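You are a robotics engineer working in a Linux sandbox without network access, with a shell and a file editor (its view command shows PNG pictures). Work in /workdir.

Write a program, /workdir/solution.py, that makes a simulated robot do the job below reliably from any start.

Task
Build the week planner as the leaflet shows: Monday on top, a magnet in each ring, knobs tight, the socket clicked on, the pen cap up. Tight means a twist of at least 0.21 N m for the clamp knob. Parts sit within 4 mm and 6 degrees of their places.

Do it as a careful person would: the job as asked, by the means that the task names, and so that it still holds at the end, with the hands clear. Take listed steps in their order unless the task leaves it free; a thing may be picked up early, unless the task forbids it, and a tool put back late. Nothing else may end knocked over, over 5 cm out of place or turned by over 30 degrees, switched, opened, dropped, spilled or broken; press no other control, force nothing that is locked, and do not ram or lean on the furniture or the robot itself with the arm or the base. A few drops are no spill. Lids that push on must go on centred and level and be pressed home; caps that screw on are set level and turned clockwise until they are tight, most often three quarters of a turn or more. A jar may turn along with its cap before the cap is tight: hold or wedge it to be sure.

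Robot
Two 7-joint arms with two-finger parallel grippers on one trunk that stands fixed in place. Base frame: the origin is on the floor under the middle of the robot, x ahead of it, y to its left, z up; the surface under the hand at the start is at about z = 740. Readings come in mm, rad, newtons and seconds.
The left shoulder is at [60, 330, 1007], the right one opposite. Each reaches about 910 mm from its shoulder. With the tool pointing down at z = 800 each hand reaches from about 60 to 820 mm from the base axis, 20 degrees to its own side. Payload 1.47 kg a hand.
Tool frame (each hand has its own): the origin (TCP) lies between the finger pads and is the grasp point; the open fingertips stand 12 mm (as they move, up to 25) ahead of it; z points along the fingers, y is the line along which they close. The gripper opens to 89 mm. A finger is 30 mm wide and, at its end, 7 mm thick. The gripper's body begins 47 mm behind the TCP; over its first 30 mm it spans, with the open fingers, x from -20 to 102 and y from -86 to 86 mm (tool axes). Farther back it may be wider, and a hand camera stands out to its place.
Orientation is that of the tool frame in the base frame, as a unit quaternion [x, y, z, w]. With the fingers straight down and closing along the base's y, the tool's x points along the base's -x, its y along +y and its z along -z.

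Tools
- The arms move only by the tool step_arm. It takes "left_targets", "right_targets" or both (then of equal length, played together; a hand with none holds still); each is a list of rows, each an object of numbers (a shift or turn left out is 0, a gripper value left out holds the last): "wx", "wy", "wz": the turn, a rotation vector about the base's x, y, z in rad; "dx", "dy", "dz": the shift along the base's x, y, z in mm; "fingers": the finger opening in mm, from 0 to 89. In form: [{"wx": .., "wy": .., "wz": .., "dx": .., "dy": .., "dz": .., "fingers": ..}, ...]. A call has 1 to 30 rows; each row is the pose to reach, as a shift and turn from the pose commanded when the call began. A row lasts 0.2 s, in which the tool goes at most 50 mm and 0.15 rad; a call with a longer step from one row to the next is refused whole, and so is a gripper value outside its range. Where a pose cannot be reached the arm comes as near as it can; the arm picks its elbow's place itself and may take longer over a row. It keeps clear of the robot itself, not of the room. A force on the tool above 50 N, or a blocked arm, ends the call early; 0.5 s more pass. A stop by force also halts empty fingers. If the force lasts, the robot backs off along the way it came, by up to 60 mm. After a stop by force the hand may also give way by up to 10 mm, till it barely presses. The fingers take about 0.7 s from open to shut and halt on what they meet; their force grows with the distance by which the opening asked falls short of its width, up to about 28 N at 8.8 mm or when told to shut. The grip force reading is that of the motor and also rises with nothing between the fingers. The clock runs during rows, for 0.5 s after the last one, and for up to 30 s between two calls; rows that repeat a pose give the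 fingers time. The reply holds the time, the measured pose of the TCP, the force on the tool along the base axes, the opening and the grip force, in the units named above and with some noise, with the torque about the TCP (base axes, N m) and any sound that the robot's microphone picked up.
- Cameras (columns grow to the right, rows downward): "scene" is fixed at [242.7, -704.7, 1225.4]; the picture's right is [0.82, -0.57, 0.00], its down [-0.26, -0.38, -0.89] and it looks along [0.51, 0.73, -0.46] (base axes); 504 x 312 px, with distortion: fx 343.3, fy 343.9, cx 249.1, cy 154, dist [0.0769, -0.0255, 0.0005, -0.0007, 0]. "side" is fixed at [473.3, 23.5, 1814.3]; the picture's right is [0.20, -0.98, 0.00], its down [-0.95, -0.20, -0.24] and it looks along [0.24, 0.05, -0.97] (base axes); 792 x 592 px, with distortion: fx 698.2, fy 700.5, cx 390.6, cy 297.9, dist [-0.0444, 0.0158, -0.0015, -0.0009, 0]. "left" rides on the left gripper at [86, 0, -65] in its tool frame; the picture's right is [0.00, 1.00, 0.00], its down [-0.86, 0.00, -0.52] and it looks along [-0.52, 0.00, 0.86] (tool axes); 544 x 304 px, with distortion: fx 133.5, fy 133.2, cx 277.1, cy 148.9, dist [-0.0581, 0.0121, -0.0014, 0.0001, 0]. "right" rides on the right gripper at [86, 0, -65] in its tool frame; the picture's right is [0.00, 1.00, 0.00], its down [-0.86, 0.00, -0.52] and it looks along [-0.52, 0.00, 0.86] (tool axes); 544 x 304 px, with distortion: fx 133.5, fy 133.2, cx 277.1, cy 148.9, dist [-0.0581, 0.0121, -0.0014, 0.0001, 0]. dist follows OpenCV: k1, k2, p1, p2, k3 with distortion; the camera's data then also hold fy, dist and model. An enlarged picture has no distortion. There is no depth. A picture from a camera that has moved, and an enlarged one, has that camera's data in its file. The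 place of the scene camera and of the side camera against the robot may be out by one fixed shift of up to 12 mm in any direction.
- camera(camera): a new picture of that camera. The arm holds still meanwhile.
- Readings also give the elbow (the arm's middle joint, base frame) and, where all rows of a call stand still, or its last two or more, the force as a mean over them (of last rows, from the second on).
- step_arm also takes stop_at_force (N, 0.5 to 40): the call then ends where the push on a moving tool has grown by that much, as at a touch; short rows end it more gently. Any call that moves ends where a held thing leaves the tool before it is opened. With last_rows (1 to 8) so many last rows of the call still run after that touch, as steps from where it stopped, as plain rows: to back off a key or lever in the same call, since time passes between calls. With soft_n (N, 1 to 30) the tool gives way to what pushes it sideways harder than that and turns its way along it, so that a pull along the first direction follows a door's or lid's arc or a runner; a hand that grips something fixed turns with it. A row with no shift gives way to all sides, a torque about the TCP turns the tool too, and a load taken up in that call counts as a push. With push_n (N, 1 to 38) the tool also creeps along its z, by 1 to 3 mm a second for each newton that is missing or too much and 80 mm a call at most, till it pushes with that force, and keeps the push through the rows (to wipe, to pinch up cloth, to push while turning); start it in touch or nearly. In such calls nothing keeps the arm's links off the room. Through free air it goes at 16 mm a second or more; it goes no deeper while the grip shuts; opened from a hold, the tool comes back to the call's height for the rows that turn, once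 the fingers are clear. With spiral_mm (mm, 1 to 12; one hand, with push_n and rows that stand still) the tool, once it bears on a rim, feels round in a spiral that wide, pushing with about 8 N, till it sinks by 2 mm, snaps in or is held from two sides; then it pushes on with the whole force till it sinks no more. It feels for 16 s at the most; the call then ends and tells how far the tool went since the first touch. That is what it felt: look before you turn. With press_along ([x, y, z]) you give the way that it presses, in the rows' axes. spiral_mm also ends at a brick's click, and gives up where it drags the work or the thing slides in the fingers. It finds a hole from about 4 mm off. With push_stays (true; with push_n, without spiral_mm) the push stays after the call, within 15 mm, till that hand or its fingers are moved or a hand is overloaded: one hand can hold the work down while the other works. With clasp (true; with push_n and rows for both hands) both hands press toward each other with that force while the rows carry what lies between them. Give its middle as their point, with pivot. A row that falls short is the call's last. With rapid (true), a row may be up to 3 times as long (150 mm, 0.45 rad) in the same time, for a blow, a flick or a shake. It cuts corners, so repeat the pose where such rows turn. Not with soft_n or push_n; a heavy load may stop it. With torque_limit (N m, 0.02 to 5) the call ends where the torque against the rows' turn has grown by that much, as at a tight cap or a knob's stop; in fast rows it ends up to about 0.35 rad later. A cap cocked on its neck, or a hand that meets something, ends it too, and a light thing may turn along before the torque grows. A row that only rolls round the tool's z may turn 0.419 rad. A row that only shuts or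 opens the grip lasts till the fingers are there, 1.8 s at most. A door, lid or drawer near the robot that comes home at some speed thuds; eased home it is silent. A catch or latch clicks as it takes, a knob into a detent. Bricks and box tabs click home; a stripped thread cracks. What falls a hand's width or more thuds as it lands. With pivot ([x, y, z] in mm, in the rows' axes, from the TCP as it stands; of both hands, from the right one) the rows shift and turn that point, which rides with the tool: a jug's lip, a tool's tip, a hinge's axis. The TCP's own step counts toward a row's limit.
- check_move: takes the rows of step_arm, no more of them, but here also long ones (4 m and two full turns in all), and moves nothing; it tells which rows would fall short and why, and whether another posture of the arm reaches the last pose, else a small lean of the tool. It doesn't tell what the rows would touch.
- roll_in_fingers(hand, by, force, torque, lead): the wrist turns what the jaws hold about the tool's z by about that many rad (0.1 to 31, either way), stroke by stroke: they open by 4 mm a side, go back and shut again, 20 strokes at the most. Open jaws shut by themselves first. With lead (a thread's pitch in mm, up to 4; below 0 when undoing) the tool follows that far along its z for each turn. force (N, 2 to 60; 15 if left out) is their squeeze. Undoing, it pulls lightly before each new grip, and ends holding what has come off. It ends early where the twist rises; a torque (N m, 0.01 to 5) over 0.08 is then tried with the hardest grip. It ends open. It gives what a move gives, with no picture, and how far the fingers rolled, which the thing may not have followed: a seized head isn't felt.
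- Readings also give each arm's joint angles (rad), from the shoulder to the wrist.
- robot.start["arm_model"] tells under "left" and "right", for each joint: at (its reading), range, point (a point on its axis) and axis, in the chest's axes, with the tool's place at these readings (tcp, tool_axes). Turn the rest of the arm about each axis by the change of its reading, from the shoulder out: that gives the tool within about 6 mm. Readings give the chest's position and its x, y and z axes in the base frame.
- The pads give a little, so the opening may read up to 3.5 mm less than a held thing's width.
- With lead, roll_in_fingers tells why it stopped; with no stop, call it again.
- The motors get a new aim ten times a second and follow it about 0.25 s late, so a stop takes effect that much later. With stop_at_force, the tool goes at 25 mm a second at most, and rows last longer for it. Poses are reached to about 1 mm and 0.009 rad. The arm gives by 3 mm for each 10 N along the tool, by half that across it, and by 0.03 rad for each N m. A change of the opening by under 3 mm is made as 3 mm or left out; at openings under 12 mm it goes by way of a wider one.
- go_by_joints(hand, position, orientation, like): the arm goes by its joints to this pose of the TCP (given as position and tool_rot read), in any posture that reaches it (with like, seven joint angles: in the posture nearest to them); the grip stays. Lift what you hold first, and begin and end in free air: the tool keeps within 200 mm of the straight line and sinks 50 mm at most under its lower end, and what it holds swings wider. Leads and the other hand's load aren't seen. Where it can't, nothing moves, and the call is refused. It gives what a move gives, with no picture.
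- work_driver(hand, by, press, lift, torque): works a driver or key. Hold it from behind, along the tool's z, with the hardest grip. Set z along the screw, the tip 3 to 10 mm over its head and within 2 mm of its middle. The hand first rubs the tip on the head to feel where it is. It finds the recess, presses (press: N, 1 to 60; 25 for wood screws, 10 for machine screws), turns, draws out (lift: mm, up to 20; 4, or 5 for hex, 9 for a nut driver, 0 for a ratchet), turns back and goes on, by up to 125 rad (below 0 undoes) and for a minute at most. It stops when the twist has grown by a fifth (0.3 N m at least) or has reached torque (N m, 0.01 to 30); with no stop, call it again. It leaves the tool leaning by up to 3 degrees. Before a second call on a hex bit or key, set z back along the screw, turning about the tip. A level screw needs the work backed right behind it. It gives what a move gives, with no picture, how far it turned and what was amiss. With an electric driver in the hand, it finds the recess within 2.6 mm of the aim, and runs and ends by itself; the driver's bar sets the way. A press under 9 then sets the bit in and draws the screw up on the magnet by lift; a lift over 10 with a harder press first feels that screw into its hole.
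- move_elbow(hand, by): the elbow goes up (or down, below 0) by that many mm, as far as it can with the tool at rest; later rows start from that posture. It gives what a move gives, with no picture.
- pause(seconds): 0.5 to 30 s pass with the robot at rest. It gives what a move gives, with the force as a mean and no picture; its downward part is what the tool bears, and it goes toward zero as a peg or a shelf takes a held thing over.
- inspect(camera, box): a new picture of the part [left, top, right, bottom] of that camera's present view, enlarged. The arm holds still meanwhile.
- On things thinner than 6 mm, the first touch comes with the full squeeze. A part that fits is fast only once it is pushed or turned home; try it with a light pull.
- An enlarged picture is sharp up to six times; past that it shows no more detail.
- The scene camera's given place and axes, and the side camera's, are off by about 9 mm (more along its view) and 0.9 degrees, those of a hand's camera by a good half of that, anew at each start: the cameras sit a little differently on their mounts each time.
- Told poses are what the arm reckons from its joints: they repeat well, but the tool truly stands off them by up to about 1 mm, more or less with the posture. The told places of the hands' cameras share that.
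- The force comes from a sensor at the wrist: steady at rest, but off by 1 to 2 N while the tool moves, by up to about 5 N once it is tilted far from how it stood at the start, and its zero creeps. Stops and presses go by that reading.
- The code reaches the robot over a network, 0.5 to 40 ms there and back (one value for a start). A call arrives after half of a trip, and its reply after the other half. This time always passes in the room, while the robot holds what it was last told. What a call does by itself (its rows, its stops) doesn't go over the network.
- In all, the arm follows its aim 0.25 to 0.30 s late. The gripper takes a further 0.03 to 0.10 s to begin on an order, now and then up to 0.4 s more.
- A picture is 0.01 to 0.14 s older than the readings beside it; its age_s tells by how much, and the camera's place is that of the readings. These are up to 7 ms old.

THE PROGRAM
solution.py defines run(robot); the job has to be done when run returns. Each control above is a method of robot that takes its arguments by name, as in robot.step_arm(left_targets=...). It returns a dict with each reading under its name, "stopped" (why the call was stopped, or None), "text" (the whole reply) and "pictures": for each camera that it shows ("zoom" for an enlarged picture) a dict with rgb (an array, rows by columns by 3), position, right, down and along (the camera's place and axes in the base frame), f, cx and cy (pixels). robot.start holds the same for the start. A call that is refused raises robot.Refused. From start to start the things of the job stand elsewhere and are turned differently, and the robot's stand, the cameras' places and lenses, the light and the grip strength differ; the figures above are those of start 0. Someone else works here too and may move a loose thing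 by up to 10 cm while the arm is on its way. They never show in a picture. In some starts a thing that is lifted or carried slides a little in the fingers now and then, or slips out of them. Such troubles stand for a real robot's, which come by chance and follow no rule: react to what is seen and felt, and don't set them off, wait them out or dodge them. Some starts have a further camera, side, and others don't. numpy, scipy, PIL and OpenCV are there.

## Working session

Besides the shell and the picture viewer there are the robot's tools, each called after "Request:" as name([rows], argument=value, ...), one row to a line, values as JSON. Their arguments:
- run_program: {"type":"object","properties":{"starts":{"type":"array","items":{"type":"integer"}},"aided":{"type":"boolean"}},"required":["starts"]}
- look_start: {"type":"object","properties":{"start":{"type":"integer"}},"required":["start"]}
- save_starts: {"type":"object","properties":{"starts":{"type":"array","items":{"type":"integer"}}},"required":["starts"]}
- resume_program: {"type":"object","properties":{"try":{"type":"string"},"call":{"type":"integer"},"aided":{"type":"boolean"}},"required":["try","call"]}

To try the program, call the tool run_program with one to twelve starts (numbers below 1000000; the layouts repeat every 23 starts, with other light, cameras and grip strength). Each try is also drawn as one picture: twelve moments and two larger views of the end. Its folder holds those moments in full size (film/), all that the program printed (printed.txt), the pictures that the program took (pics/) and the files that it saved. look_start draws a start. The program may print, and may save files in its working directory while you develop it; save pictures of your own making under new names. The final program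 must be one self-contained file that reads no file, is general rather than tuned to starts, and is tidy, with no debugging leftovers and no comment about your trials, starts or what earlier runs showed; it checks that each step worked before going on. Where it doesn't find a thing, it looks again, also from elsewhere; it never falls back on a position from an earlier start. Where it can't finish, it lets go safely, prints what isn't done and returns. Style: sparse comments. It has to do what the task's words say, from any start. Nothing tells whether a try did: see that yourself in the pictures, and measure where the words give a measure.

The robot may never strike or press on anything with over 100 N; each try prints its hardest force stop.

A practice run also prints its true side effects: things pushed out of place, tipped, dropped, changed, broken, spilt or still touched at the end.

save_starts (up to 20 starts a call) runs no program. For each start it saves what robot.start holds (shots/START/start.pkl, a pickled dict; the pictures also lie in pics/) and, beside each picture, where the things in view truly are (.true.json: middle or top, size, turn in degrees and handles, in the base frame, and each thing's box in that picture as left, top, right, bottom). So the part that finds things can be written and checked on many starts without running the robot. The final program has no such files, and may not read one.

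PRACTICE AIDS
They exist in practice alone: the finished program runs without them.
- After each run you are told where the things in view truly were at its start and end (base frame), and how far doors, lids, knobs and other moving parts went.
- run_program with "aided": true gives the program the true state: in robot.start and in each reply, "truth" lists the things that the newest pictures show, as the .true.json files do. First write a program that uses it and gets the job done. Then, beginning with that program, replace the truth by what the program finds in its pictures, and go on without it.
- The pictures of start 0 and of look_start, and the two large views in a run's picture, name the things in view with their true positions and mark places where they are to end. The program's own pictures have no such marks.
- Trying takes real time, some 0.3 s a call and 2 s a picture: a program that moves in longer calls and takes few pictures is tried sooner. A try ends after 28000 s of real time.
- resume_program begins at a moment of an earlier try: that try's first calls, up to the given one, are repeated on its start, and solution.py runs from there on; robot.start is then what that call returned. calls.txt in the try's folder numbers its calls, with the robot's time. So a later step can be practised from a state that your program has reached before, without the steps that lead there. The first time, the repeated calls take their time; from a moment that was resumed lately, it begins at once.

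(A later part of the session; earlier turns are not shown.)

```bash
cd /workdir && cp -r src bak/src_15a && wc -l src/* && cat build.sh mk.sh && cat src/i_job.py
```

```text
   199 src/a_geometry.py
   160 src/b_arm.py
   200 src/c_vision.py
   240 src/d_kit.py
   343 src/e_motion.py
   135 src/f_survey.py
   146 src/g_plan.py
   536 src/h_handling.py
   365 src/i_job.py
  2324 total
#!/bin/bash
# usage: build.sh [extra dev files...]
cd /workdir
cat src/*.py "$@" > solution.py
(cd /workdir/tmp && python3 -c "import runpy; runpy.run_path('/workdir/solution.py')['run']") && wc -l solution.py
#!/bin/bash
# mk.sh [@run:call] "stmt"... : dev build with the steps inlined (EXTRA=probe files)
cd /workdir; python3 cfg.py "$@"; echo "CFG = $(python3 -c "import json;print(json.load(open('cfg.json')))")" > tmp/cfg_inline.py
./build.sh probes/log.py probes/drop.py probes/p19.py $EXTRA tmp/cfg_inline.py


# ---------------------------------------------------------------- the job

KNOB_TORQUE, MAGNET_PRESS, SOCKET_PRESS, STRIP_WEIGHT = 0.3, 2.5, 40.0, 0.7
MAGNET_MISSES = (2.7, 2.9, 3.1, 3.3, 3.5, 3.7, 3.9)
FINAL_X = 735.0
SIDES = (('right', 1), ('left', -1))


class Job(Handler):
    def __init__(self, robot):
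        super().__init__(Room(robot))
        self.base, self.rail = Part('base', base_kind()), Part('head rail', rail_kind())
        self.posts = self.several('post', post_kind(), 2)
        self.strips = [Part(f'{day} strip', strip_kind(colour)) for day, colour in DAYS.items()]
        self.knobs, self.magnets = self.several('knob', knob_kind(), 2), self.several('magnet', magnet_kind(), 5)
        self.eraser, self.socket = Part('eraser', eraser_kind()), Part('socket', socket_kind())
        self.pen = Part('pen', pen_kind())
        self.rings, self.vain_grips = {}, 0
        self.room.parts = [self.base, self.rail, *self.posts, *self.strips, self.pen, self.socket, *self.magnets,
                           self.eraser, *self.knobs]

    @staticmethod
    def several(name, kind, count):
        return [Part(name, kind) for _ in range(count)]

    def place_base(self):
        """Draws the base near and squares it, so that both hands reach all of the finished planner."""
        base = self.base
        small = [*self.magnets, *self.knobs, self.socket, self.eraser]
        fixed = Boxes.join([self.room.boxes([base, *small]), self.room.fixtures['rack'], self.room.fixtures['leaflet']])
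        zone = Boxes.spanning([(-140, 140), (-66, 60), (0, 40)])

        def in_the_way(T):
            return [part for part in small if part.pose is not None and zone.at(T).clearance(part.boxes) < 10]

        def cost(T):
            squeeze = 30 - base.shape.boxes.at(T).clearance(fixed)
            stretch = max(np.hypot(T[0, 3] - 40, abs(T[1, 3]) + 210) - 644, 0)
            return len(in_the_way(T)) + abs(T[0, 3] - 624) / 30 + abs(T[1, 3]) / 80 + (squeeze / 12) ** 2 + stretch

        goal = min((frame((x, y, TABLE), about(Z, -90)) for x in range(616, 641, 8) for y in range(-20, 130, 8)), key=cost)
        self.reserved = Boxes.spanning([(-150, 150), (-75, 200), (0, 40)]).at(goal)
        self.clear_away(in_the_way(goal))
        spot = Spot([goal], 35 * Z)
        if not Planner(self.room, base).direct(self.here(base), spot):
            ways = [(base.centre[0] - 690) * np.array([-1, slope, 0]) for slope in (0, -0.2, 0.2, -0.4, 0.4)]
            way = max(ways, key=lambda way: min(base.boxes.at(frame(s * way)).clearance(fixed, 20) for s in (0.3, 0.6, 1)))
            self.reserved = Boxes.join([self.reserved, zone.at(base.pose)])
            self.clear_away(in_the_way(shifted(base.pose, way)))
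            self.rake(way)
        self.set_down(base, self.bring(base, spot))

    def rake(self, way):
        """Drags the base nearer with the fingertips hooked behind its ridge."""
        base, opening = self.base, 60
        for pitch, arm in itertools.product((30, 40, 50), self.room.arms):
            R, behind = tool_axes(90, pitch), 45 + 13 * np.tan(np.radians(pitch))
            hook = frame((0, behind, RIDGE_TOP - 13) - R @ (-16, 0, fingertip(opening)), R)
            tool, obstacles = base.pose @ hook, arm.obstacles()
            poses = [shifted(tool, 50 * Z), tool, shifted(tool, way)]
            if gripper_boxes(opening).at(tool).clearance(obstacles) > 2 and len(arm.postures(poses, obstacles)[1]):
                self.make_way(arm.other, base.centre)
                arm.travel(poses[0], poses[1:], opening=opening)
                self.look_at(arm, base)
                if not arm.line(base.pose @ hook, 5, stop_at_force=6):
                    arm.shift(way, 8, stop_at_force=20)
                arm.shift(5 * base.pose[:3, 1])
                arm.shift(50 * Z)
                base.put(shifted(base.pose, way))
                return self.survey()
        raise Trouble('the base is out of reach')

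    def site(self, x, y, z, R=np.eye(3)):
        return self.base.pose @ frame((x, y, z), R)

    def fit_in(self, part, goal, depth, **options):
        if part.is_at(goal, 3):
            return part.put(part.pose, self.base)
        berth = self.insert(part, goal, depth, **options)
        self.let_go(part, berth, self.base)
        self.confirm(berth.arm.other, part)

    def stand_post(self, side):
        goal = self.site(side * HOLE_X, RIDGE_Y, POST_FOOT, about(Z, 90 + 90 * side))
        self.fit_in(self.nearest(self.posts, goal[:3, 3]), goal, RIDGE_TOP - POST_FOOT)

    def slide_strip(self, level):
        height = RIDGE_TOP + level * STRIP_HEIGHT
        self.fit_in(self.strips[level], self.site(0, RIDGE_Y, height), POST_FOOT + POST_BODY - height)

    def lay_rail(self):
        self.fit_in(self.rail, self.site(0, RIDGE_Y, POST_FOOT + POST_BODY), POST_LENGTH - POST_BODY)

    def screw_knob(self, side):
        """Sets a knob on its stud, centres the fingers on it and turns it till it is tight."""
        goal = self.site(side * STUD_X, RIDGE_Y, RAIL_TOP)
        knob, depth = self.nearest(self.knobs, goal[:3, 3]), POST_FOOT + POST_LENGTH - RAIL_TOP
        berth = self.insert(knob, goal, depth, lambda hold: hold.tool[2, 2] < -0.999, slack=depth - 3.5)
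        arm = berth.arm
        self.park(arm.other)
        knob.put(knob.pose, self.base)
        arm.grip(berth.opening)
        axis = Sighting(knob.kind, knob.pose, [self.view_of(arm, knob)], (1.5, 1.5, 0.3, 0.3, 0.3, 0)).pose[:2, 3]
        knob.put(berth.pose, self.base)
        for _ in range(9):
            centred = frame((*axis, goal[2, 3] + 5 + fingertip(30)), tool_axes(heading(arm.aim[:3, 0]), 0))
            arm.line(centred, 5, stop_at_force=8)
            reply = self.room.call('roll_in_fingers', hand=arm.hand, by=8.5, torque=KNOB_TORQUE, lead=1.25)['text']
            arm.aim = arm.pose
            if 'rose to the torque' in reply or 'shut on nothing' in reply:
                break
        self.let_go(knob, berth, self.base)
        if 'shut on nothing' in reply:
            knob.put(None)
            raise Trouble('the knob has fallen off')
        if 'rose to the torque' not in reply:
            raise DeadEnd('the knob does not get tight')
        self.confirm(arm, knob)

    def push_back(self):
        """Slides the planner back from the table's edge, over which a small part that slips would roll."""
        base, fixtures, back = self.base, self.room.fixtures, self.base.pose[:3, 1]
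        planner = [part for part in self.room.parts if part is base or part.rides(base)]
        others = Boxes.join([fixtures['rack'], fixtures['leaflet'], self.room.boxes(planner)])
        free = itertools.takewhile(lambda d: base.boxes.at(frame(d * back)).clearance(others) > 12,
                                   np.arange(30, FINAL_X - base.centre[0], 10))
        way = max(free, default=0) * back
        for pitch, arm in itertools.product((70, 60, 80), self.room.arms if way.any() else ()):
            R, obstacles = tool_axes(90, pitch), arm.obstacles(planner)
            tool = self.site(*((0, 1, RIDGE_TOP) - R @ (3, 0, fingertip(89))), R)
            poses = [backed(tool), tool, shifted(tool, way)]
            if gripper_boxes(89).at(poses[2]).clearance(obstacles) > 5 and len(arm.postures(poses, obstacles)[1]):
                self.make_way(arm.other, base.centre)
                arm.travel(poses[0], poses[1:2], opening=89)
                arm.line(backed(tool, 10))
                arm.line(poses[2], 4, stop_at_force=25)
                base.put(shifted(base.pose, max((arm.pose - tool)[:3, 3] @ back, 0) * back))
                arm.line(backed(arm.aim))
                self.watch(arm, placed(base.pose, base.kind.inner), unit(back - Z), [base], dips=(45, 60))
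                return self.look_at(arm, base)

    def nearest(self, parts, point):
        loose = [part for part in parts if part.pose is not None and not part.rides(self.base)]
        if not loose:
            raise Trouble(f'no {parts[0].name} is to be seen')
        return min(loose, key=lambda part: np.linalg.norm(part.centre - point))

    def front_view(self):
        arm, face = self.room.left, self.strips + self.magnets
        self.make_way(arm.other, self.base.centre)
        points = np.vstack([placed(strip.pose, strip.kind.inner[:20]) for strip in self.strips])
        self.watch(arm, points, self.base.pose[:3, 1], face)
        view = self.view_on_site(arm, None, np.vstack([grown(strip, strip.pose, 15) for strip in self.strips]))
        return view.block(Boxes.join([arm.body(), self.room.boxes(face)]))

    def find_rings(self):
        """Looks for where the rings are printed on the strips."""
        view = self.front_view()
        places = np.arange(-85, 85, 0.5)
        centres = np.array([[(x, -3, STRIP_HEIGHT / 2 + z) for x in places] for z in np.arange(-2, 2.1, 0.5)])
        for level, strip in enumerate(self.strips):
            def light(radius):
                points = placed(strip.pose, circle(radius, 0)[:, [0, 2, 1]] + centres.reshape(-1, 1, 3))
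                return sample(view.image, view.project(points)).sum(2)

            contrast = np.percentile(np.minimum(light(10), light(14)) / light(12), 35, axis=1)
            contrast = contrast.reshape(centres.shape[:2]).max(0) - 1
            x = places[contrast.argmax()]
            if contrast.max() < 0.02 + contrast[np.abs(places - x) > 4].max():
                raise Trouble(f'the ring on the {strip.name} is not to be seen')
            self.rings[level] = frame((x, -3, STRIP_HEIGHT / 2), about(X, 90))
        for level, strip in enumerate(self.strips):
            strip.shape.loop(placed(self.rings[level], circle(12, 0)), -Y).done()

    def stick_magnet(self, level):
        """Sets a magnet on its ring; one that settles off the middle is plucked off and set again."""
        if any(magnet.pose is None for magnet in self.magnets):
            self.gather_strays()
        strip, aim = self.strips[level], self.rings[level]
        magnet = self.nearest(self.magnets, (strip.pose @ aim)[:3, 3])
        for allowed in MAGNET_MISSES:
            berth = self.offer(magnet, level, aim)
            arm, ring = berth.arm, strip.pose @ self.rings[level]
            magnet.put(shifted(magnet.pose, (ring - magnet.pose)[:3, 3]), self.base)
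            arm.grip(berth.opening)
            views, ring = [self.follow_base(arm, magnet, placed(ring, circle(70, 0)))], strip.pose @ self.rings[level]
            sighting = Sighting(magnet.kind, ring, views, (3, 3, 0.7, 0.5, 0.5, 0), ring[:3, :3])
            seen = sighting.quality > 0.08
            miss = seen * flattened((sighting.pose - ring)[:3, 3], ring[:3, 2])
            magnet.put(shifted(magnet.pose, miss), self.base)
            if seen and np.linalg.norm(miss) < allowed:
                return arm.line(backed(arm.aim), 20)
            aim = inverse(strip.pose) @ shifted(strip.pose @ aim, -0.4 * np.clip(miss, -3, 3))
            self.pluck(magnet, berth)
            self.put_away(arm, magnet)
        raise DeadEnd('the magnet does not stay in its ring')

    def offer(self, magnet, level, aim):
        """Brings a magnet to a strip, in a fresh grip each time, till it clings; failing that, it is just pressed on."""
        strip, least = self.strips[level], 0.15 + 0.4 * STRIP_WEIGHT * (len(DAYS) - level)
        while True:
            ring = strip.pose @ aim
            out, poses = ring[:3, 2], [ring @ spin for spin in magnet.kind.spins[6::12]]
            berth = self.bring(magnet, Spot(poses, 35 * out, lambda hold: hold.tool[2, 2] < -0.95))
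            arm, seat = berth.arm, inverse(strip.pose) @ berth.pose
            for _ in range(min(level + 1, 3)):
                self.follow_base(arm, magnet, placed(ring, circle(70, 0)))
                rest, borne = self.touch_on(magnet, strip.pose @ seat)
                self.vain_grips *= borne < least
                if borne >= least or self.vain_grips >= 7:
                    self.press_on(arm, out, rest, MAGNET_PRESS if borne < max(least, 1.2) else 0.2, 0.5)
                    return berth
                self.snatch(arm, out)
            self.vain_grips += 1
            self.put_away(arm, magnet)

    def touch_on(self, magnet, seat):
        """Sets a held magnet against its strip and lifts it a little; gives the force at rest and the weight then borne."""
        magnet.check_held()
        arm, out = magnet.carrier, seat[:3, 2]
        arm.line(shifted(seat @ inverse(magnet.offset), 7 * out), 8, stop_at_force=3)
        rest = arm.weigh()[0]
        self.press_on(arm, out, rest, 0.9, 0.8)
        arm.shift(1.3 * Z + 0.6 * out)
        force = arm.weigh()[0] - rest
        arm.shift(-1.0 * Z)
        return rest, -force[2] - max(force @ out, 0)

    @staticmethod
    def press_on(arm, out, rest, push, step):
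        for _ in np.arange(0, 14, step):
            if (arm.wrench[0] - rest) @ out < push:
                arm.shift(-step * out)

    def pluck(self, magnet, berth):
        """Takes hold of a magnet on the planner again and pulls it off."""
        arm, out = berth.arm, magnet.pose[:3, 2]
        arm.shift(flattened((magnet.pose @ magnet.hold.tool - arm.aim)[:3, 3], out), 5, stop_at_force=5)
        arm.grip(4)
        if not magnet.hold.fits(arm.width):
            self.let_go(magnet, berth)
            magnet.put(None)
            raise Trouble('the magnet has fallen off')
        magnet.put(magnet.pose, arm)
        magnet.looks = None
        self.snatch(arm, out)

    @staticmethod
    def snatch(arm, out):
        """Draws a magnet back too quickly for the planner to follow."""
        arm.shift(9 * out, 30)
        arm.shift(21 * out)

    def check_magnets(self):
        """A jolt can shift magnets that were set before; they are set again till each ring shows one."""
        for _ in range(RETRIES):
            empty = self.gather_strays()
            if not empty:
                return
            self.stick_magnet(max(empty))
        raise DeadEnd('the magnets do not stay in their rings')

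    def gather_strays(self):
        """Finds the magnets that cling to the planner and takes off those outside the rings; gives the empty rings."""
        view, kind, R = self.front_view(), self.magnets[0].kind, self.base.pose[:3, :3] @ about(X, 90)
        face = itertools.product(range(-100, 101, 2), [RIDGE_Y - 3], np.arange(RIDGE_TOP + 8, RAIL_TOP - 26, 2))
        feet, empty, strays = placed(self.base.pose, list(face)), set(self.rings), []
        redness = sample(view.tone(kind.colour), view.project(feet[:, None] + kind.inner @ R.T)).mean(1)
        for magnet in [magnet for magnet in self.magnets if magnet.pose is None or magnet.rides(self.base)]:
            sighting = Sighting(kind, frame(feet[redness.argmax()], R), [view], (2, 2, 0.5, 0.5, 0.5, 0), R)
            if sighting.quality < 0.2:
                magnet.put(None)
                continue
            magnet.put(sighting.pose, self.base)
            redness[np.linalg.norm(feet - magnet.pose[:3, 3], axis=1) < 18] = 0
            rings = {level for level in empty if gap(self.strips[level].pose @ self.rings[level], magnet.pose)[0] < 3.8}
            empty, strays = empty - rings, strays + [magnet] * (not rings)
        for magnet in strays:
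            spot = Spot([magnet.pose @ spin for spin in kind.spins], 30 * R[:, 2], lambda hold: hold.tool[2, 2] < -0.8)
            berth = min(Planner(self.room, magnet).berths(spot, 3), key=lambda berth: berth.cost, default=None)
            if berth is None:
                raise Trouble('a magnet clings where no hand can get at it')
            self.take(magnet, Leg(berth, berth))
            self.put_away(berth.arm, magnet)
        return empty

    def stow_eraser(self):
        self.fit_in(self.eraser, self.site(*POCKET, POCKET_FLOOR), PLATE_TOP - POCKET_FLOOR)

    def fit_socket(self):
        socket, goal, snaps = self.socket, self.site(*SOCKET_STUD, PLATE_TOP), self.room.snaps
        if not socket.is_at(goal, 8):
            berth = self.insert(socket, goal, 8, slack=7.3)
            if self.room.snaps == snaps and (socket.pose - goal)[2, 3] < 2:
                berth.arm.shift(berth.spot.lift, 8)
                socket.regrip(socket.pose @ socket.kind.lookalikes[1])
                raise Trouble('the socket is upside down')
            self.let_go(socket, berth, self.base)
        self.confirm(self.click_socket(), socket)

    def click_socket(self):
        """Presses the socket home with a fingertip on either side of its rim; tells which arm did."""
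        top, opening, snaps = self.site(*SOCKET_STUD, SOCKET_TOP), 15, self.room.snaps
        for pitch, roll, arm in itertools.product((15, 25, 35), (0, 180), self.room.arms[::-1]):
            R = tool_axes(90, pitch) @ about(Z, roll)
            edge = np.array([16 if roll else -16, 0, fingertip(opening)])
            tool, obstacles = top @ frame(-R @ edge, R), arm.obstacles([self.socket])
            poses = [backed(shifted(tool, 15 * Z), 40), shifted(tool, 15 * Z), shifted(tool, -10 * Z)]
            if gripper_boxes(opening).at(tool).clearance(obstacles) > 8 and len(arm.postures(poses, obstacles)[1]):
                break
        else:
            raise DeadEnd('no hand can press on the socket')
        self.make_way(arm.other, top[:3, 3])
        arm.travel(poses[0], poses[1:], opening=opening)
        arm.line(poses[1], 10)
        rest = arm.weigh()[0]
        arm.line(tool, 3, stop_at_force=4)
        offsets = list(SEARCH)
        for _ in range(60):
            push, tip = (arm.wrench[0] - rest)[2], placed(arm.pose, edge) - top[:3, 3]
            bottomed = push > SOCKET_PRESS or push > SOCKET_PRESS / 2 and tip[2] < 1
            if self.room.snaps > snaps or tip[2] < -5 or not offsets:
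                break
            arm.shift(np.r_[(offsets.pop(0) if bottomed else offsets[0]) - tip[:2], -1.5 * (push < SOCKET_PRESS)], 1.5)
        arm.line(poses[1], 5)
        arm.line(poses[0])
        arm.grip(60)
        if self.room.snaps == snaps:
            raise Trouble('the socket has not clicked on')
        return arm

    def stand_pen(self):
        self.fit_in(self.pen, self.site(*SOCKET_STUD, PEN_FLOOR), SOCKET_TOP - PEN_FLOOR)

    def steps(self):
        yield 'finding the parts', self.start
        yield 'placing the base', self.place_base
        yield from ((f'the {name} post', self.stand_post, side) for name, side in SIDES)
        yield from ((f'the {day} strip', self.slide_strip, level) for level, day in enumerate(DAYS))
        yield 'the head rail', self.lay_rail
        yield from ((f'the {name} knob', self.screw_knob, side) for name, side in SIDES)
        yield 'finding the rings', self.find_rings
        yield 'pushing the planner back', self.push_back
        yield from ((f'the {day} magnet', self.stick_magnet, level) for level, day in reversed(list(enumerate(DAYS))))
        yield 'checking the magnets', self.check_magnets
        yield 'the eraser', self.stow_eraser
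        yield 'the socket', self.fit_socket
        yield 'the pen', self.stand_pen
        yield 'a last look at the magnets', self.check_magnets


def run(robot):
    job = Job(robot)
    steps = list(job.steps())
    try:
        while steps:
            job.attempt(*steps[0][1:])
            steps.pop(0)
        print('The week planner is built.')
    except (Trouble, DeadEnd) as reason:
        print(f'Stopped, as {reason}. Not done: ' + ', '.join(name for name, *_ in steps) + '.')
    finally:
        job.stand_clear()
```

```bash
cd /workdir && cat src/h_handling.py
```

```text
# ---------------------------------------------------------------- looking, taking and setting down

STATIONS = (('left', 600, 340), ('right', 610, -300), ('right', 600, 30))
SPARE_STATIONS = (('left', 520, 560), ('right', 520, -540), ('left', 520, 150), ('right', 690, -380), ('right', 520, -140))
WORK_AREA = (-600, 715)
RETRIES = 8
ABOVE_RIM = 25.0
SEARCH = ((0, 0), (0, 1.8), (0, -1.8), (1.8, 0), (-1.8, 0), (0, 3.5), (0, -3.5), (3.5, 0), (-3.5, 0))
RELAY_POINTS = ((640, -220), (600, 0), (540, 0), (540, -200), (540, 200), (620, -480), (620, 520), (480, -330), (480, 330))


def grown(part, T, margin):
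    low, high = part.shape.low - margin, part.shape.high + margin
    return placed(T, list(itertools.product(*zip(low, high))))


def places_near(part):
    return [np.clip(part.centre[:2], (600, -450), (x, 450)) for x in (680, 600)] + list(RELAY_POINTS)


class Handler:
    """Keeps track of the parts and moves them about."""

    def __init__(self, room):
        self.room, self.edge, self.reserved = room, None, Boxes.join([])
        self.surveys, self.handled = 0, None

    def start(self):
        for arm in self.room.arms:
            for x, y in ((600, 330), (640, 470), (680, 200)):
                arm.travel(frame((x, y * arm.side, TABLE + 250), tool_axes(0, 30)))
                if arm.calibrate() > 0.6:
                    break
            else:
                raise Trouble(f'the {arm.hand} camera does not show its fingers clearly')
            view = arm.picture()
            ground = np.array([(x, y, TABLE) for x in range(520, 860, 8) for y in range(-560, 560, 8)])
            arm.white = np.median(view.values(view.image, ground[view.sees(ground)]), 0) / TABLE_COLOUR
        self.survey()

    def overview(self, stations):
        views = []
        for hand, x, y in stations:
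            arm, y = getattr(self.room, hand), y + (0, 0, 50, -50)[self.surveys % 4]
            try:
                self.make_way(arm.other, np.array([x, y, TABLE + 280]))
                arm.travel(frame((x, y, TABLE + 280), tool_axes(0, 30)), opening=89)
            except Trouble:
                continue
            tall = self.room.boxes([part for part in self.room.parts if part.carrier is None])
            for near, far in ((x - 110, x + 220), (x + 190, x + 520)):
                view = arm.picture([(near, y - 290, TABLE), (far, y + 290, TABLE)])
                views.append(view.block(Boxes.join([view.blockers, tall])))
        return views

    def survey(self):
        """Finds the loose parts that are not where they were, from further stations if need be."""
        views = self.overview(STATIONS) or self.overview(SPARE_STATIONS)
        if not views:
            raise Trouble('no hand gets a view of the table')
        if self.edge is None:
            chart = Map(views)
            self.edge = chart.table_edge()
            self.room.fixtures.update(leaflet=chart.leaflet(), rack=chart.rack(self.edge))
        former = {part: part.pose for part in self.room.parts if part.carrier is None}
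        lost = [part for part in former if part is self.handled or part.pose is None or self.gone(part, views)]
        for part in lost:
            part.put(None)
        if not self.identify(lost, former, views):
            self.identify(lost, former, views + self.overview(SPARE_STATIONS))
        for part in lost:
            part.put(former[part] if part.pose is None else part.pose)
        self.surveys += 1

    def gone(self, part, views):
        sighting = self.sight(part.kind, part.pose, views)
        return sighting.fit.count > 10 and (sighting.quality < 0.25 or not part.is_at(sighting.pose, 6))

    def identify(self, parts, former, views):
        """Looks for those of the parts whose places are unknown; tells whether all were found."""
        chart = Map(views)
        ground = np.stack(np.broadcast_arrays(chart.XS[:, None], chart.YS, TABLE + 1), -1)
        behind = self.room.fixtures['leaflet'].distances(ground.reshape(-1, 3)).min(0, initial=99) < 5
        allowed = ~behind.reshape(ground.shape[:2]) & (ground[..., 0] > self.edge) & (np.abs(ground[..., 1]) < 700)
        for kind in dict.fromkeys(part.kind for part in parts if part.pose is None):
            alike = [part for part in self.room.parts if part.kind is kind]
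            guesses = [guess for up in kind.ups for guess in chart.guesses(kind, up, allowed, len(alike) + 2)]
            sightings = [(merit, self.sight(kind, self.supported(kind, T), views)) for merit, T in guesses]
            for merit, sighting in sorted(sightings, key=lambda s: -s[0] / 2 - s[1].quality):
                part, least = next((part for part in alike if part.pose is None), None), 0.35 if self.surveys else 0.53
                if part and merit / 2 + sighting.quality > least and self.vacant(kind, sighting.pose):
                    likely = frame(R=about(Z, -90)) if former[part] is None else former[part]
                    pose = min((sighting.pose @ flip for flip in kind.lookalikes), key=lambda T: gap(T, likely)[1])
                    sigma = (4, 4, 0.3, 0, 0, 2)
                    part.put(Sighting(kind, pose, sighting.views, sigma).best_lookalike(sigma).pose)
                    if self.surveys and (part is self.handled or not part.is_at(likely, 6)):
                        self.examine(part)
        return all(part.pose is not None for part in parts)

    def vacant(self, kind, T):
        """Tells whether a part could be at T; once things have fallen, it may lie on others, or across its like."""
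        boxes, long = kind.shape.boxes.at(T), T[:3, :3] @ kind.long
        for other in self.room.parts:
            if other.pose is not None and other.boxes.clearance(boxes) < -5:
                across = kind.slender and other.kind.slender and abs(long @ other.pose[:3, :3] @ other.kind.long) < 0.97
                if not self.surveys or other.kind.colour == kind.colour and not across:
                    return False
        return self.room.fixtures['leaflet'].clearance(boxes) > -8

    def examine(self, part):
        """Measures a part that may have fallen anyhow in three close views, and forgets it if they do not show it."""
        kind, guess, views = part.kind, part.pose, []
        arm = self.room.left if part.centre[1] > self.room.parts[0].centre[1] else self.room.right
        self.make_way(arm.other, part.centre)
        for line in unit(np.array([(1, 1, -1.3), (1, 0, -3), (1, -1, -1.3)])):
            with contextlib.suppress(Trouble):
                self.watch(arm, placed(guess, kind.inner), 2 * line, [part], dips=(45, 70))
                views.append(self.view_of(arm, part, 80 if kind.slender else 35, shade=0.9 if kind.colour == 'light' else 0.4))
        if views:
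            sighting = fallen_sighting(kind, guess, views, self.edge + 3, self.room.random, self.supported)
            part.put(None)
            part.put(sighting.pose if sighting.quality > 0.3 and self.vacant(kind, sighting.pose) else None)

    def supported(self, kind, T):
        """A pose on the table, raised if the part lies in the rack, on the base or in its cradle."""
        foot, base = np.r_[placed(T, kind.shape.middle)[:2], TABLE - 1.5], self.room.parts[0]
        floors = [(self.room.fixtures['rack'], RACK_FLOOR)]
        if base.pose is not None and not kind.slender:
            floors += [(base.boxes, height) for height in (POCKET_FLOOR, PLATE_TOP, RIDGE_TOP)]
        heights = [height for boxes, height in floors if boxes.distances(foot[None] + height * Z).min(initial=9) < 0.1]
        return shifted(T, max([kind.cradle, *heights]) * Z)

    @staticmethod
    def sight(kind, T, views, sigma=(5, 5, 0.5, 0, 0, 4)):
        corners = placed(T, kind.shape.corners[::3])

        def sharpness(view):
            return view.sees(corners).mean() ** 3 * view.f / np.sum((view.eye - corners.mean(0)) ** 2)

        return Sighting(kind, T, sorted(views, key=sharpness)[-2:], sigma)

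    def make_way(self, arm, point, distance=330):
        """Sends an idle arm off to its own side if it is near the point."""
        if not arm.load and (arm.body().distances(point[None]).min() < distance - 120 or arm.pose[1, 3] * arm.side < 200):
            self.park(arm)

    def park(self, arm):
        places = ((430, 520, 270, 20), (480, 480, 320, 45), (520, 440, 300, 70))
        if not any(arm.reach(frame((x, y * arm.side, TABLE + z), tool_axes(0, pitch))) for x, y, z, pitch in places):
            raise Trouble(f'the {arm.hand} arm cannot get out of the way')

    def view_of(self, arm, part, margin=12, shade=0.4):
        view, fixtures = arm.picture(grown(part, part.pose, margin)), self.room.fixtures
        view.shade = shade
        return view.block(Boxes.join([view.blockers, self.room.boxes([part]), fixtures['rack'], fixtures['leaflet']]))

    def look_at(self, arm, part):
        """Measures a part where it lies or is held; fails if it is no longer there."""
        view, kind, held = self.view_of(arm, part, 18), part.kind, isinstance(part.carrier, Arm)
        sigma = (1.5, 1.5, 1.5, 0.5, 0.5, 0.5) if held else (4, 4, 1, 0.2, 0.2, 3)
        sighting = Sighting(kind, part.pose, [view], sigma).or_slid(sigma)
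        if held and sighting.quality < 0.45:
            return
        if sighting.quality < 0.3:
            raise Trouble(f'the {part.name} is not where it was')
        doubtful = sighting.marks and sighting.mismatch > 0.3
        best = sighting.best_lookalike(np.array(sigma) / 2, 0.15) if doubtful else sighting
        sunk = 0 if held else (part.centre - placed(best.pose, part.shape.middle))[2]
        part.put(shifted(best.pose, sunk * Z), part.carrier)
        if best is not sighting:
            raise Trouble(f'the {part.name} lies another way round')

    def look_in_hand(self, arm, part):
        """Follows how the part slides in the fingers by comparing looks; fails if it has slipped out."""
        part.check_held()
        tool, views, kind = arm.pose, [self.view_of(arm, part)], part.kind
        grasp = tool[:3, :3], tool[:3, 3]
        if part.looks is None:
            sighting = Sighting(kind, part.pose, views, (1.5, 0.3, 0.7, 0.2, 0.4, 0.3), *grasp)
            across = tool[:3, 0] @ (placed(sighting.pose, part.shape.middle) - part.centre)
            part.put(shifted(part.pose, across * tool[:3, 0] * (not kind.slender)), arm)
            part.looks = inverse(tool) @ sighting.pose
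            return
        former, wide = tool @ part.looks, (3, 0.2, 3, 0.2, 3, 0.2)
        same = Sighting(kind, former, views, (0.5, 0.2, 0.5, 0.2, 0.3, 0.2), *grasp)
        moved = Sighting(kind, former, views, wide, *grasp).or_slid(wide)
        if moved.fit.score > max(same.fit.score + 0.15, 0.3) and moved.quality > same.quality:
            part.regrip(moved.pose @ inverse(former) @ part.pose)
            part.looks = inverse(tool) @ moved.pose

    def watch(self, arm, points, line, skip, avoid=(), dips=(12, 27, 45)):
        """Takes a free hand to where its camera sees the points, as nearly along the line as may be."""
        centre, distance = (points.min(0) + points.max(0)) / 2, 150 + 0.35 * np.linalg.norm(np.ptp(points, axis=0))
        screens = Boxes.join([arm.other.body(), self.room.boxes(skip)])
        obstacles, hand, stands = Boxes.join([arm.obstacles(), *avoid]), gripper_boxes(89), []
        for yaw, dip, lean, far in itertools.product(range(-100, 101, 20), dips, (15, 35), (1, 1.3)):
            sight, R = about(Z, yaw) @ about(Y, dip) @ X, tool_axes(yaw, 121 - dip - lean)
            T = frame(centre - far * distance * sight - R @ arm.mount[:3, 3], R)
            cost = far / 3 + yaw * arm.side / 900 + max(TABLE + 120 - T[2, 3], 0) / 150
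            stands.append((cost - abs(sight @ line) - 1.5 * arm.sees_from(T, points, screens), T))
        fit = (T for _, T in sorted(stands, key=lambda stand: stand[0])
               if hand.at(T).clearance(obstacles) > 25 and arm.postures([T], obstacles, 10)[1].min(initial=99) < 5)
        if not any(arm.reach(T, opening=89, avoid=avoid) for T in itertools.islice(fit, 6)):
            raise Trouble(f'the {arm.hand} hand has nowhere to watch from')

    def view_on_site(self, arm, part, points, least=0.48):
        """A view of the part whose camera pose is trued up by what it shows of the planner so far."""
        base, built = self.room.parts[0], Shape(2.5)
        for other in self.room.parts:
            if other is base or other.rides(base) and other is not part:
                built.include(other.shape, inverse(base.pose) @ other.pose)
        view = arm.picture(points)
        hands, view.shade = view.blockers, 0.4
        loose = self.room.boxes([other for other in self.room.parts if other is base or other.rides(base) and other is not part])
        fit = Fit([(built.done(), view.block(Boxes.join([hands, loose])))], base.pose, (2, 2, 2, 0.3, 0.3, 0.4), pivot=points.mean(0))
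        if fit.score < least:
            raise Trouble('the base is not where it was')
        view.pose = base.pose @ inverse(fit.pose) @ view.pose
        return view.block(Boxes.join([hands, self.room.boxes([part])]))

    def follow_base(self, arm, part, points):
        """Takes a view on site and notes from it how the planner has shifted on the table."""
        base, view, centre = self.room.parts[0], self.view_on_site(arm, part, points, 0.3), points.mean(0)
        drift = arm.pose @ arm.mount @ inverse(view.pose)
        drift = shifted(turned(np.eye(4), about(Z, heading(drift[:3, 0])), centre), flattened(placed(drift, centre) - centre, Z))
        base.put(drift @ base.pose)
        view.pose = drift @ view.pose
        return view

    def line_up(self, part, seat):
        """Measures how a held part stands to the rim of its seat; the fingers hide so much of a short one that it takes both cameras."""
        arm, kind, ends = part.carrier, part.kind, grown(part, seat, 20)
        tool, points = arm.pose, np.vstack([grown(part, part.pose, 15), ends, ends - 20 * Z])
        views = [self.view_on_site(arm.other, part, points)]
        if not kind.slender:
            with contextlib.suppress(Trouble):
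                views.append(self.view_on_site(arm, part, points))
        sigma, grasp = (3, 0.5, 3, 0.3, 2, 0.3), (tool[:3, :3], tool[:3, 3])
        best = Sighting(kind, part.pose, views, sigma, *grasp).or_slid(sigma)
        for angle in (8, -8, 16, -16, 24, -24):
            if best.quality < 0.4:
                other = Sighting(kind, turned(part.pose, about(tool[:3, 1], angle), tool[:3, 3]), views, sigma, *grasp)
                best = other if other.quality > max(best.quality + 0.1, 0.4) else best
        if best.marks and best.mismatch > 0.3:
            best = best.best_lookalike(np.array(sigma) / 4, 0.15)
        change = gap(best.pose, part.pose)
        if best.quality > 0.3:
            part.regrip(best.pose)
            part.looks = None
        return change[0] < 8 and change[1] < 5 if best.quality > 0.3 else not kind.slender

    def confirm(self, arm, part):
< truncated lines 255-257 >
...1, 1))
        miss = flattened(placed(sighting.pose, part.shape.middle) - part.centre, unit(view.eye - part.centre))
        if sighting.quality < 0.25 or np.linalg.norm(miss) > 4:
            part.put(part.pose)
            raise Trouble(f'the {part.name} is not in its place')

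    def take(self, part, leg):
        berth, giver, self.handled = leg.take, part.carrier, part
        arm, hold = berth.arm, berth.hold
        if not isinstance(giver, Arm):
            part.put(berth.pose, giver)
            self.make_way(arm.other, part.centre)
        tool = part.pose @ berth.grasp
        arm.travel(backed(tool), [tool, shifted(tool, berth.spot.lift)], leg.like, berth.opening)
        self.look_at(arm, part)
        tool = part.pose @ berth.grasp
        if arm.line(backed(tool, 35)) or arm.line(tool, 5, stop_at_force=8):
            arm.line(backed(tool))
            raise Trouble(f'something is in the way of the {part.name}')
        arm.grip(max(hold.width - 12, 0))
        if not hold.fits(arm.width) or arm.width > hold.width + 2.5:
            arm.grip(berth.opening)
            arm.line(backed(tool))
            raise Trouble(f'the {part.name} is not between the fingers')
        part.put(arm.pose @ inverse(hold.tool), arm)
        part.hold, part.looks = hold, None
        self.look_in_hand(arm, part)
        if isinstance(giver, Arm):
            giver.grip(min(giver.width + 16, 89))
            giver.line(backed(giver.aim))
            self.park(giver)
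        else:
            arm.shift(berth.spot.lift, 15)
        self.look_in_hand(arm, part)

    def carry(self, part, berth):
        """Brings the held part to where its straight way into the spot begins."""
        arm = berth.arm
        tool = berth.pose @ inverse(part.offset)
        self.make_way(arm.other, tool[:3, 3])
        arm.travel(shifted(tool, berth.spot.lift), [tool, berth.spot.way_out(tool)])
        self.look_in_hand(arm, part)

    def bring(self, part, goal):
        """Carries the part to just before the goal, changing the hold on the way if need be."""
        if part.pose is None:
            raise Trouble(f'the {part.name} is not to be seen')
        if isinstance(part.carrier, Arm):
            berth = Planner(self.room, part).berth(part.carrier, part.hold, goal)
            if berth:
                self.carry(part, berth)
                return berth
            self.put_away(part.carrier, part)
        for _ in range(4):
            planner, start = Planner(self.room, part), self.here(part)
            legs = planner.direct(start, goal)
            if not legs and part.kind.slender:
                legs = planner.handover(start, goal)
            if legs:
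                for leg in legs:
                    self.take(part, leg)
                    self.carry(part, leg.leave)
                return legs[-1].leave
            if not planner.berths(start, 1):
                self.clear_round(part)
                continue
            yaws = (0, 90, 180, 270)[:1 if part.kind.round and part.pose[2, 2] > 0.9 else 4]
            legs = planner.relay(start, self.free_spots(part, RELAY_POINTS, part.kind.ups, yaws), goal)
            if not legs:
                ups = sorted(part.kind.ups, key=lambda up: abs(abs(up[2]) - abs(part.pose[2, 2])), reverse=True)
                stops = self.free_spots(part, RELAY_POINTS, ups, yaws)
                legs = next(filter(None, (planner.direct(start, stop) for stop in stops)), [])
            if not legs:
                break
            self.take(part, legs[0])
            self.carry(part, legs[0].leave)
            self.set_down(part, legs[0].leave)
        raise Trouble(f'there is no way to bring the {part.name} to its place')

    def attempt(self, step, *arguments):
        """Runs a step; after a mishap it frees the hands, looks round again and repeats it."""
        for mishaps in itertools.count():
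            try:
                if mishaps:
                    self.recover()
                return step(*arguments)
            except Trouble:
                if mishaps == RETRIES:
                    raise

    def recover(self):
        for arm in self.room.arms:
            self.free_hand(arm)
        self.survey()

    def free_hand(self, arm):
        """Puts down what the hand holds and draws it back from whatever is near."""
        for part in [part for part in self.room.parts if part.carrier is arm]:
            self.put_away(arm, part)
        if arm.hand_boxes().at(arm.pose).clearance(arm.obstacles()) < 8:
            arm.line(backed(arm.aim), 10, stop_at_force=10)

    def stand_clear(self):
        for step, arm in itertools.product((self.free_hand, self.park), self.room.arms):
            with contextlib.suppress(Trouble):
                step(arm)

    def put_away(self, arm, part):
        """Sets a held part down wherever its hold allows."""
        if not part.hold.fits(arm.width):
            return part.put(None)
        planner, kind = Planner(self.room, part), part.kind
        for rise in (0, 5, 12, 24):
            for spot in self.free_spots(part, places_near(part), kind.ups, (0, 90, 45, 135)):
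                for poses in (spot.poses, [T @ flip for T in spot.poses for flip in kind.lookalikes]):
                    berth = planner.berth(arm, part.hold, Spot([shifted(T, rise * Z) for T in poses], spot.lift))
                    if berth:
                        self.carry(part, berth)
                        return self.set_down(part, berth)
        raise Trouble(f'there is no room to put the {part.name} down')

    def insert(self, part, goal, depth, suits=lambda hold: True, press=5.0, slack=3.0):
        """Brings a part over a seat of this depth and lowers it in; where it catches on the rim, it tries round about."""
        spot, offsets = Spot([goal @ spin for spin in part.kind.spins], (depth + ABOVE_RIM) * Z, suits), list(SEARCH)
        for _ in range(3):
            berth = self.bring(part, spot)
            arm, goal, rim = berth.arm, berth.pose, shifted(berth.pose, depth * Z)
            lowered = arm.body().at(frame(-spot.lift))
            points = np.vstack([placed(T, part.kind.inner[:30]) for T in (part.pose, rim, goal)])
            line = arm.pose[:3, 1] * (1 if part.kind.slender else 0.2)
            self.watch(arm.other, points, line, [part], [lowered, lowered.at(frame(-HOVER * arm.pose[:3, 2]))])
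            aside = unit(np.cross(Z, arm.pose[:3, 1]))
            while offsets and self.line_up(part, rim):
                across, along = offsets.pop(0)
                if self.lower(part, shifted(goal, across * aside + along * np.cross(aside, Z)), depth, press) < slack:
                    return berth
                arm.shift((goal[2, 3] - part.pose[2, 3]) * Z + spot.lift, 8)
                part.check_held()
            if not offsets:
                break
        raise Trouble(f'the {part.name} does not go in')

    @staticmethod
    def lower(part, goal, depth, press):
        """Moves a held part to its seat in small steps, giving way sideways, till it bears; tells what is left to go."""
        arm, tool, up = part.carrier, goal @ inverse(part.offset), goal[:3, 2]
        arm.line(shifted(tool, (depth + ABOVE_RIM) * up), 10)
        rest, height, nudges = arm.weigh(), depth + 3, 0
        arm.line(shifted(tool, (depth + 4) * up), 5, stop_at_force=5)
        while height > -6:
            stopped = arm.line(shifted(tool, height * up), 4, stop_at_force=press + 3)
            force, torque = arm.wrench - rest
            push, reached = force @ up, (part.pose - goal)[:3, 3] @ up
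            side = force - push * up
            if reached > 4.5 and (stopped or push > 3.5 or abs(torque @ tool[:3, 1]) > 0.25 and push > 1.2):
                if np.linalg.norm(side) < 0.5 or nudges == 4:
                    break
                tool, height, nudges = shifted(tool, 0.8 * unit(side)), reached - 0.3, nudges + 1
            elif stopped or push > press:
                break
            else:
                tool = shifted(tool, 0.2 * (side - np.clip(side, -0.6, 0.6)))
                height -= 1 if height > depth - 6 or height < 4.5 else min(height - 4, 10)
        return (part.pose - goal)[:3, 3] @ up

    def clear_round(self, part):
        """Moves aside the neighbour that keeps the fingers off a part, or drags the part into the open."""
        flat = np.ptp(placed(part.pose, part.shape.corners)[:, 2]) < 10
        if flat and self.drag(part):
            return
        loose = [other for other in self.room.parts[1:] if other.carrier is None and other.pose is not None]
        for other in sorted(loose, key=lambda p: p.boxes.clearance(part.boxes, 99))[:4]:
            if other is not part and Planner(self.room, part, [other]).berths(self.here(part), 1):
                if self.move_aside(other, part.boxes):
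                    return
        if flat or not part.kind.slender or not self.drag(part):
            raise Trouble(f'the {part.name} is out of reach')

    def drag_ways(self, part, along):
        """Ways into the open for a long part, first lengthwise and then nearer: the corner and the end."""
        fixtures = self.room.fixtures
        others = Boxes.join([fixtures['rack'], fixtures['leaflet'], self.room.boxes([part])])
        least, planner = min(part.boxes.clearance(others), 6) - 1.5, Planner(self.room, part)
        ways = sorted(itertools.product(range(-300, 301, 20), range(-40, 200, 20)), key=lambda way: np.abs(way).sum())
        for skew, (slide, pull) in itertools.product((0, 4, -4, 10, -10), ways):
            corner = slide * about(Z, skew) @ along
            end = corner - pull * X
            offsets = [*np.linspace(0 * X, corner, 12), *np.linspace(corner, end, 6)]
            if (self.on_table(part, shifted(part.pose, end)) and part.boxes.at(frame(end)).clearance(others) > 15
                    and all(part.boxes.at(frame(offset)).clearance(others) > least for offset in offsets)
                    and all(planner.berths(Spot([shifted(part.pose, end + lag * X)]), 1) for lag in (20, 0))):
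                yield corner, end, offsets

    def drag(self, part):
        """Slides a long part into the open with two fingertips pressed on its top; tells whether there was a way."""
        start, along = part.pose, flattened(part.pose[:3, :3] @ part.kind.long, Z)
        top = np.r_[part.centre[:2], placed(start, part.shape.corners)[:, 2].max()]
        tip = 0.35 * np.ptp(part.shape.corners @ part.kind.long) * along
        stances = [(top, tool_axes(heading(along) + yaw, pitch), 70) for pitch in (15, 30) for yaw in (90, -90)]
        stances += [(top - s * tip, tool_axes(heading(s * tip), pitch), 8) for pitch in (30, 50) for s in (1, -1)]
        ways = itertools.islice(self.drag_ways(part, along), 12)
        for (point, R, opening), (corner, end, offsets), arm in itertools.product(stances, ways, self.room.arms):
            tool, obstacles = frame(point - R @ (-16, 0, fingertip(opening)), R), arm.obstacles([part])
            poses = [shifted(tool, offset) for offset in (50 * Z, 0 * Z, corner, end, end + 50 * Z)]
            room = min(gripper_boxes(opening).at(shifted(tool, offset)).clearance(obstacles) for offset in offsets)
            if room > 2 and len(arm.postures(poses, obstacles, 10)[1]):
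                break
        else:
            return False
        self.make_way(arm.other, top)
        arm.travel(poses[0], poses[1:], opening=opening)
        self.look_at(arm, part)
        tool = part.pose @ inverse(start) @ tool
        arm.line(shifted(tool, 8 * Z))
        arm.line(shifted(tool, -5 * Z), 1, stop_at_force=7)
        if not arm.shift(corner, 10):
            arm.shift(end - corner, 10)
        arm.shift(50 * Z)
        part.put(shifted(part.pose, end))
        self.look_at(arm, part)
        return True

    def move_aside(self, part, away_from=None):
        """Puts a part down in a clear place nearby; tells whether there was a way."""
        planner, start = Planner(self.room, part), self.here(part)
        up = max(part.kind.ups, key=lambda v: abs(v @ part.pose[2, :3]))
        up = up * np.sign(up @ part.pose[2, :3])
        yaw = heading(part.pose[:3, :3] @ part.kind.resting(up)[0, :3])
        for spot in self.free_spots(part, places_near(part), [up], [yaw], away_from):
            for leg in planner.direct(start, spot):
                self.take(part, leg)
                self.carry(part, leg.leave)
                self.set_down(part, leg.leave)
                return True
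        return False

    def clear_away(self, parts):
        """Moves all the parts aside, in whichever order the fingers can get at them."""
        while parts:
            moved = next(filter(self.move_aside, parts), None)
            if moved is None:
                raise Trouble(f'the {parts[0].name} cannot be moved aside')
            parts.remove(moved)

    def let_go(self, part, berth, carrier=None):
        arm = berth.arm
        part.put(berth.pose, carrier)
        arm.grip(berth.opening)
        arm.line(berth.spot.way_out(arm.aim), 20)

    def set_down(self, part, berth):
        arm = berth.arm
        tool = berth.pose @ inverse(part.offset)
        if not arm.line(shifted(tool, 5 * Z), 5, stop_at_force=8):
            arm.line(shifted(tool, -1.5 * Z), 1, stop_at_force=6)
        self.let_go(part, berth)
        self.look_at(arm, part)

    def free_spots(self, part, near, ups, yaws, away_from=None):
        """Clear places on the table, nearest first to each of the given points in turn."""
        taken = Boxes.join([self.room.boxes([part]), self.reserved, self.room.fixtures['leaflet'],
                            self.room.fixtures['rack'], away_from or self.reserved])
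        grid = np.array([(x, y) for x in np.arange(self.edge + 40, 800, 20) for y in range(-560, 580, 20)])
        for (up, yaw), point in itertools.product(itertools.product(ups, yaws), near):
            for x, y in grid[np.argsort(np.linalg.norm(grid - point, axis=1))[:250]]:
                T = part.kind.resting(up, x, y, yaw)
                if self.on_table(part, T) and part.shape.boxes.at(T).clearance(taken) > 27:
                    yield Spot([T @ spin for spin in part.kind.spins], (30 if part.kind.round else 45) * Z)
                    break

    def on_table(self, part, T):
        x, y, _ = placed(T, part.shape.corners).T
        return x.min() > self.edge + 22 and y.min() > WORK_AREA[0] and y.max() < WORK_AREA[1]

    def here(self, part):
        """The spot where a part lies, with a lift that takes it out of any seat."""
        others = self.room.boxes([other for other in self.room.parts if other is part or other.rides(part)])
        lifts = range(30 if part.kind.round else 45, 200, 15)
        lift = next((z for z in lifts if part.boxes.at(frame(z * Z)).clearance(others) > 1), 45)
        return Spot([part.pose @ spin for spin in part.kind.spins], (lift + 10 * (lift > 45)) * Z, loose=True)
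```

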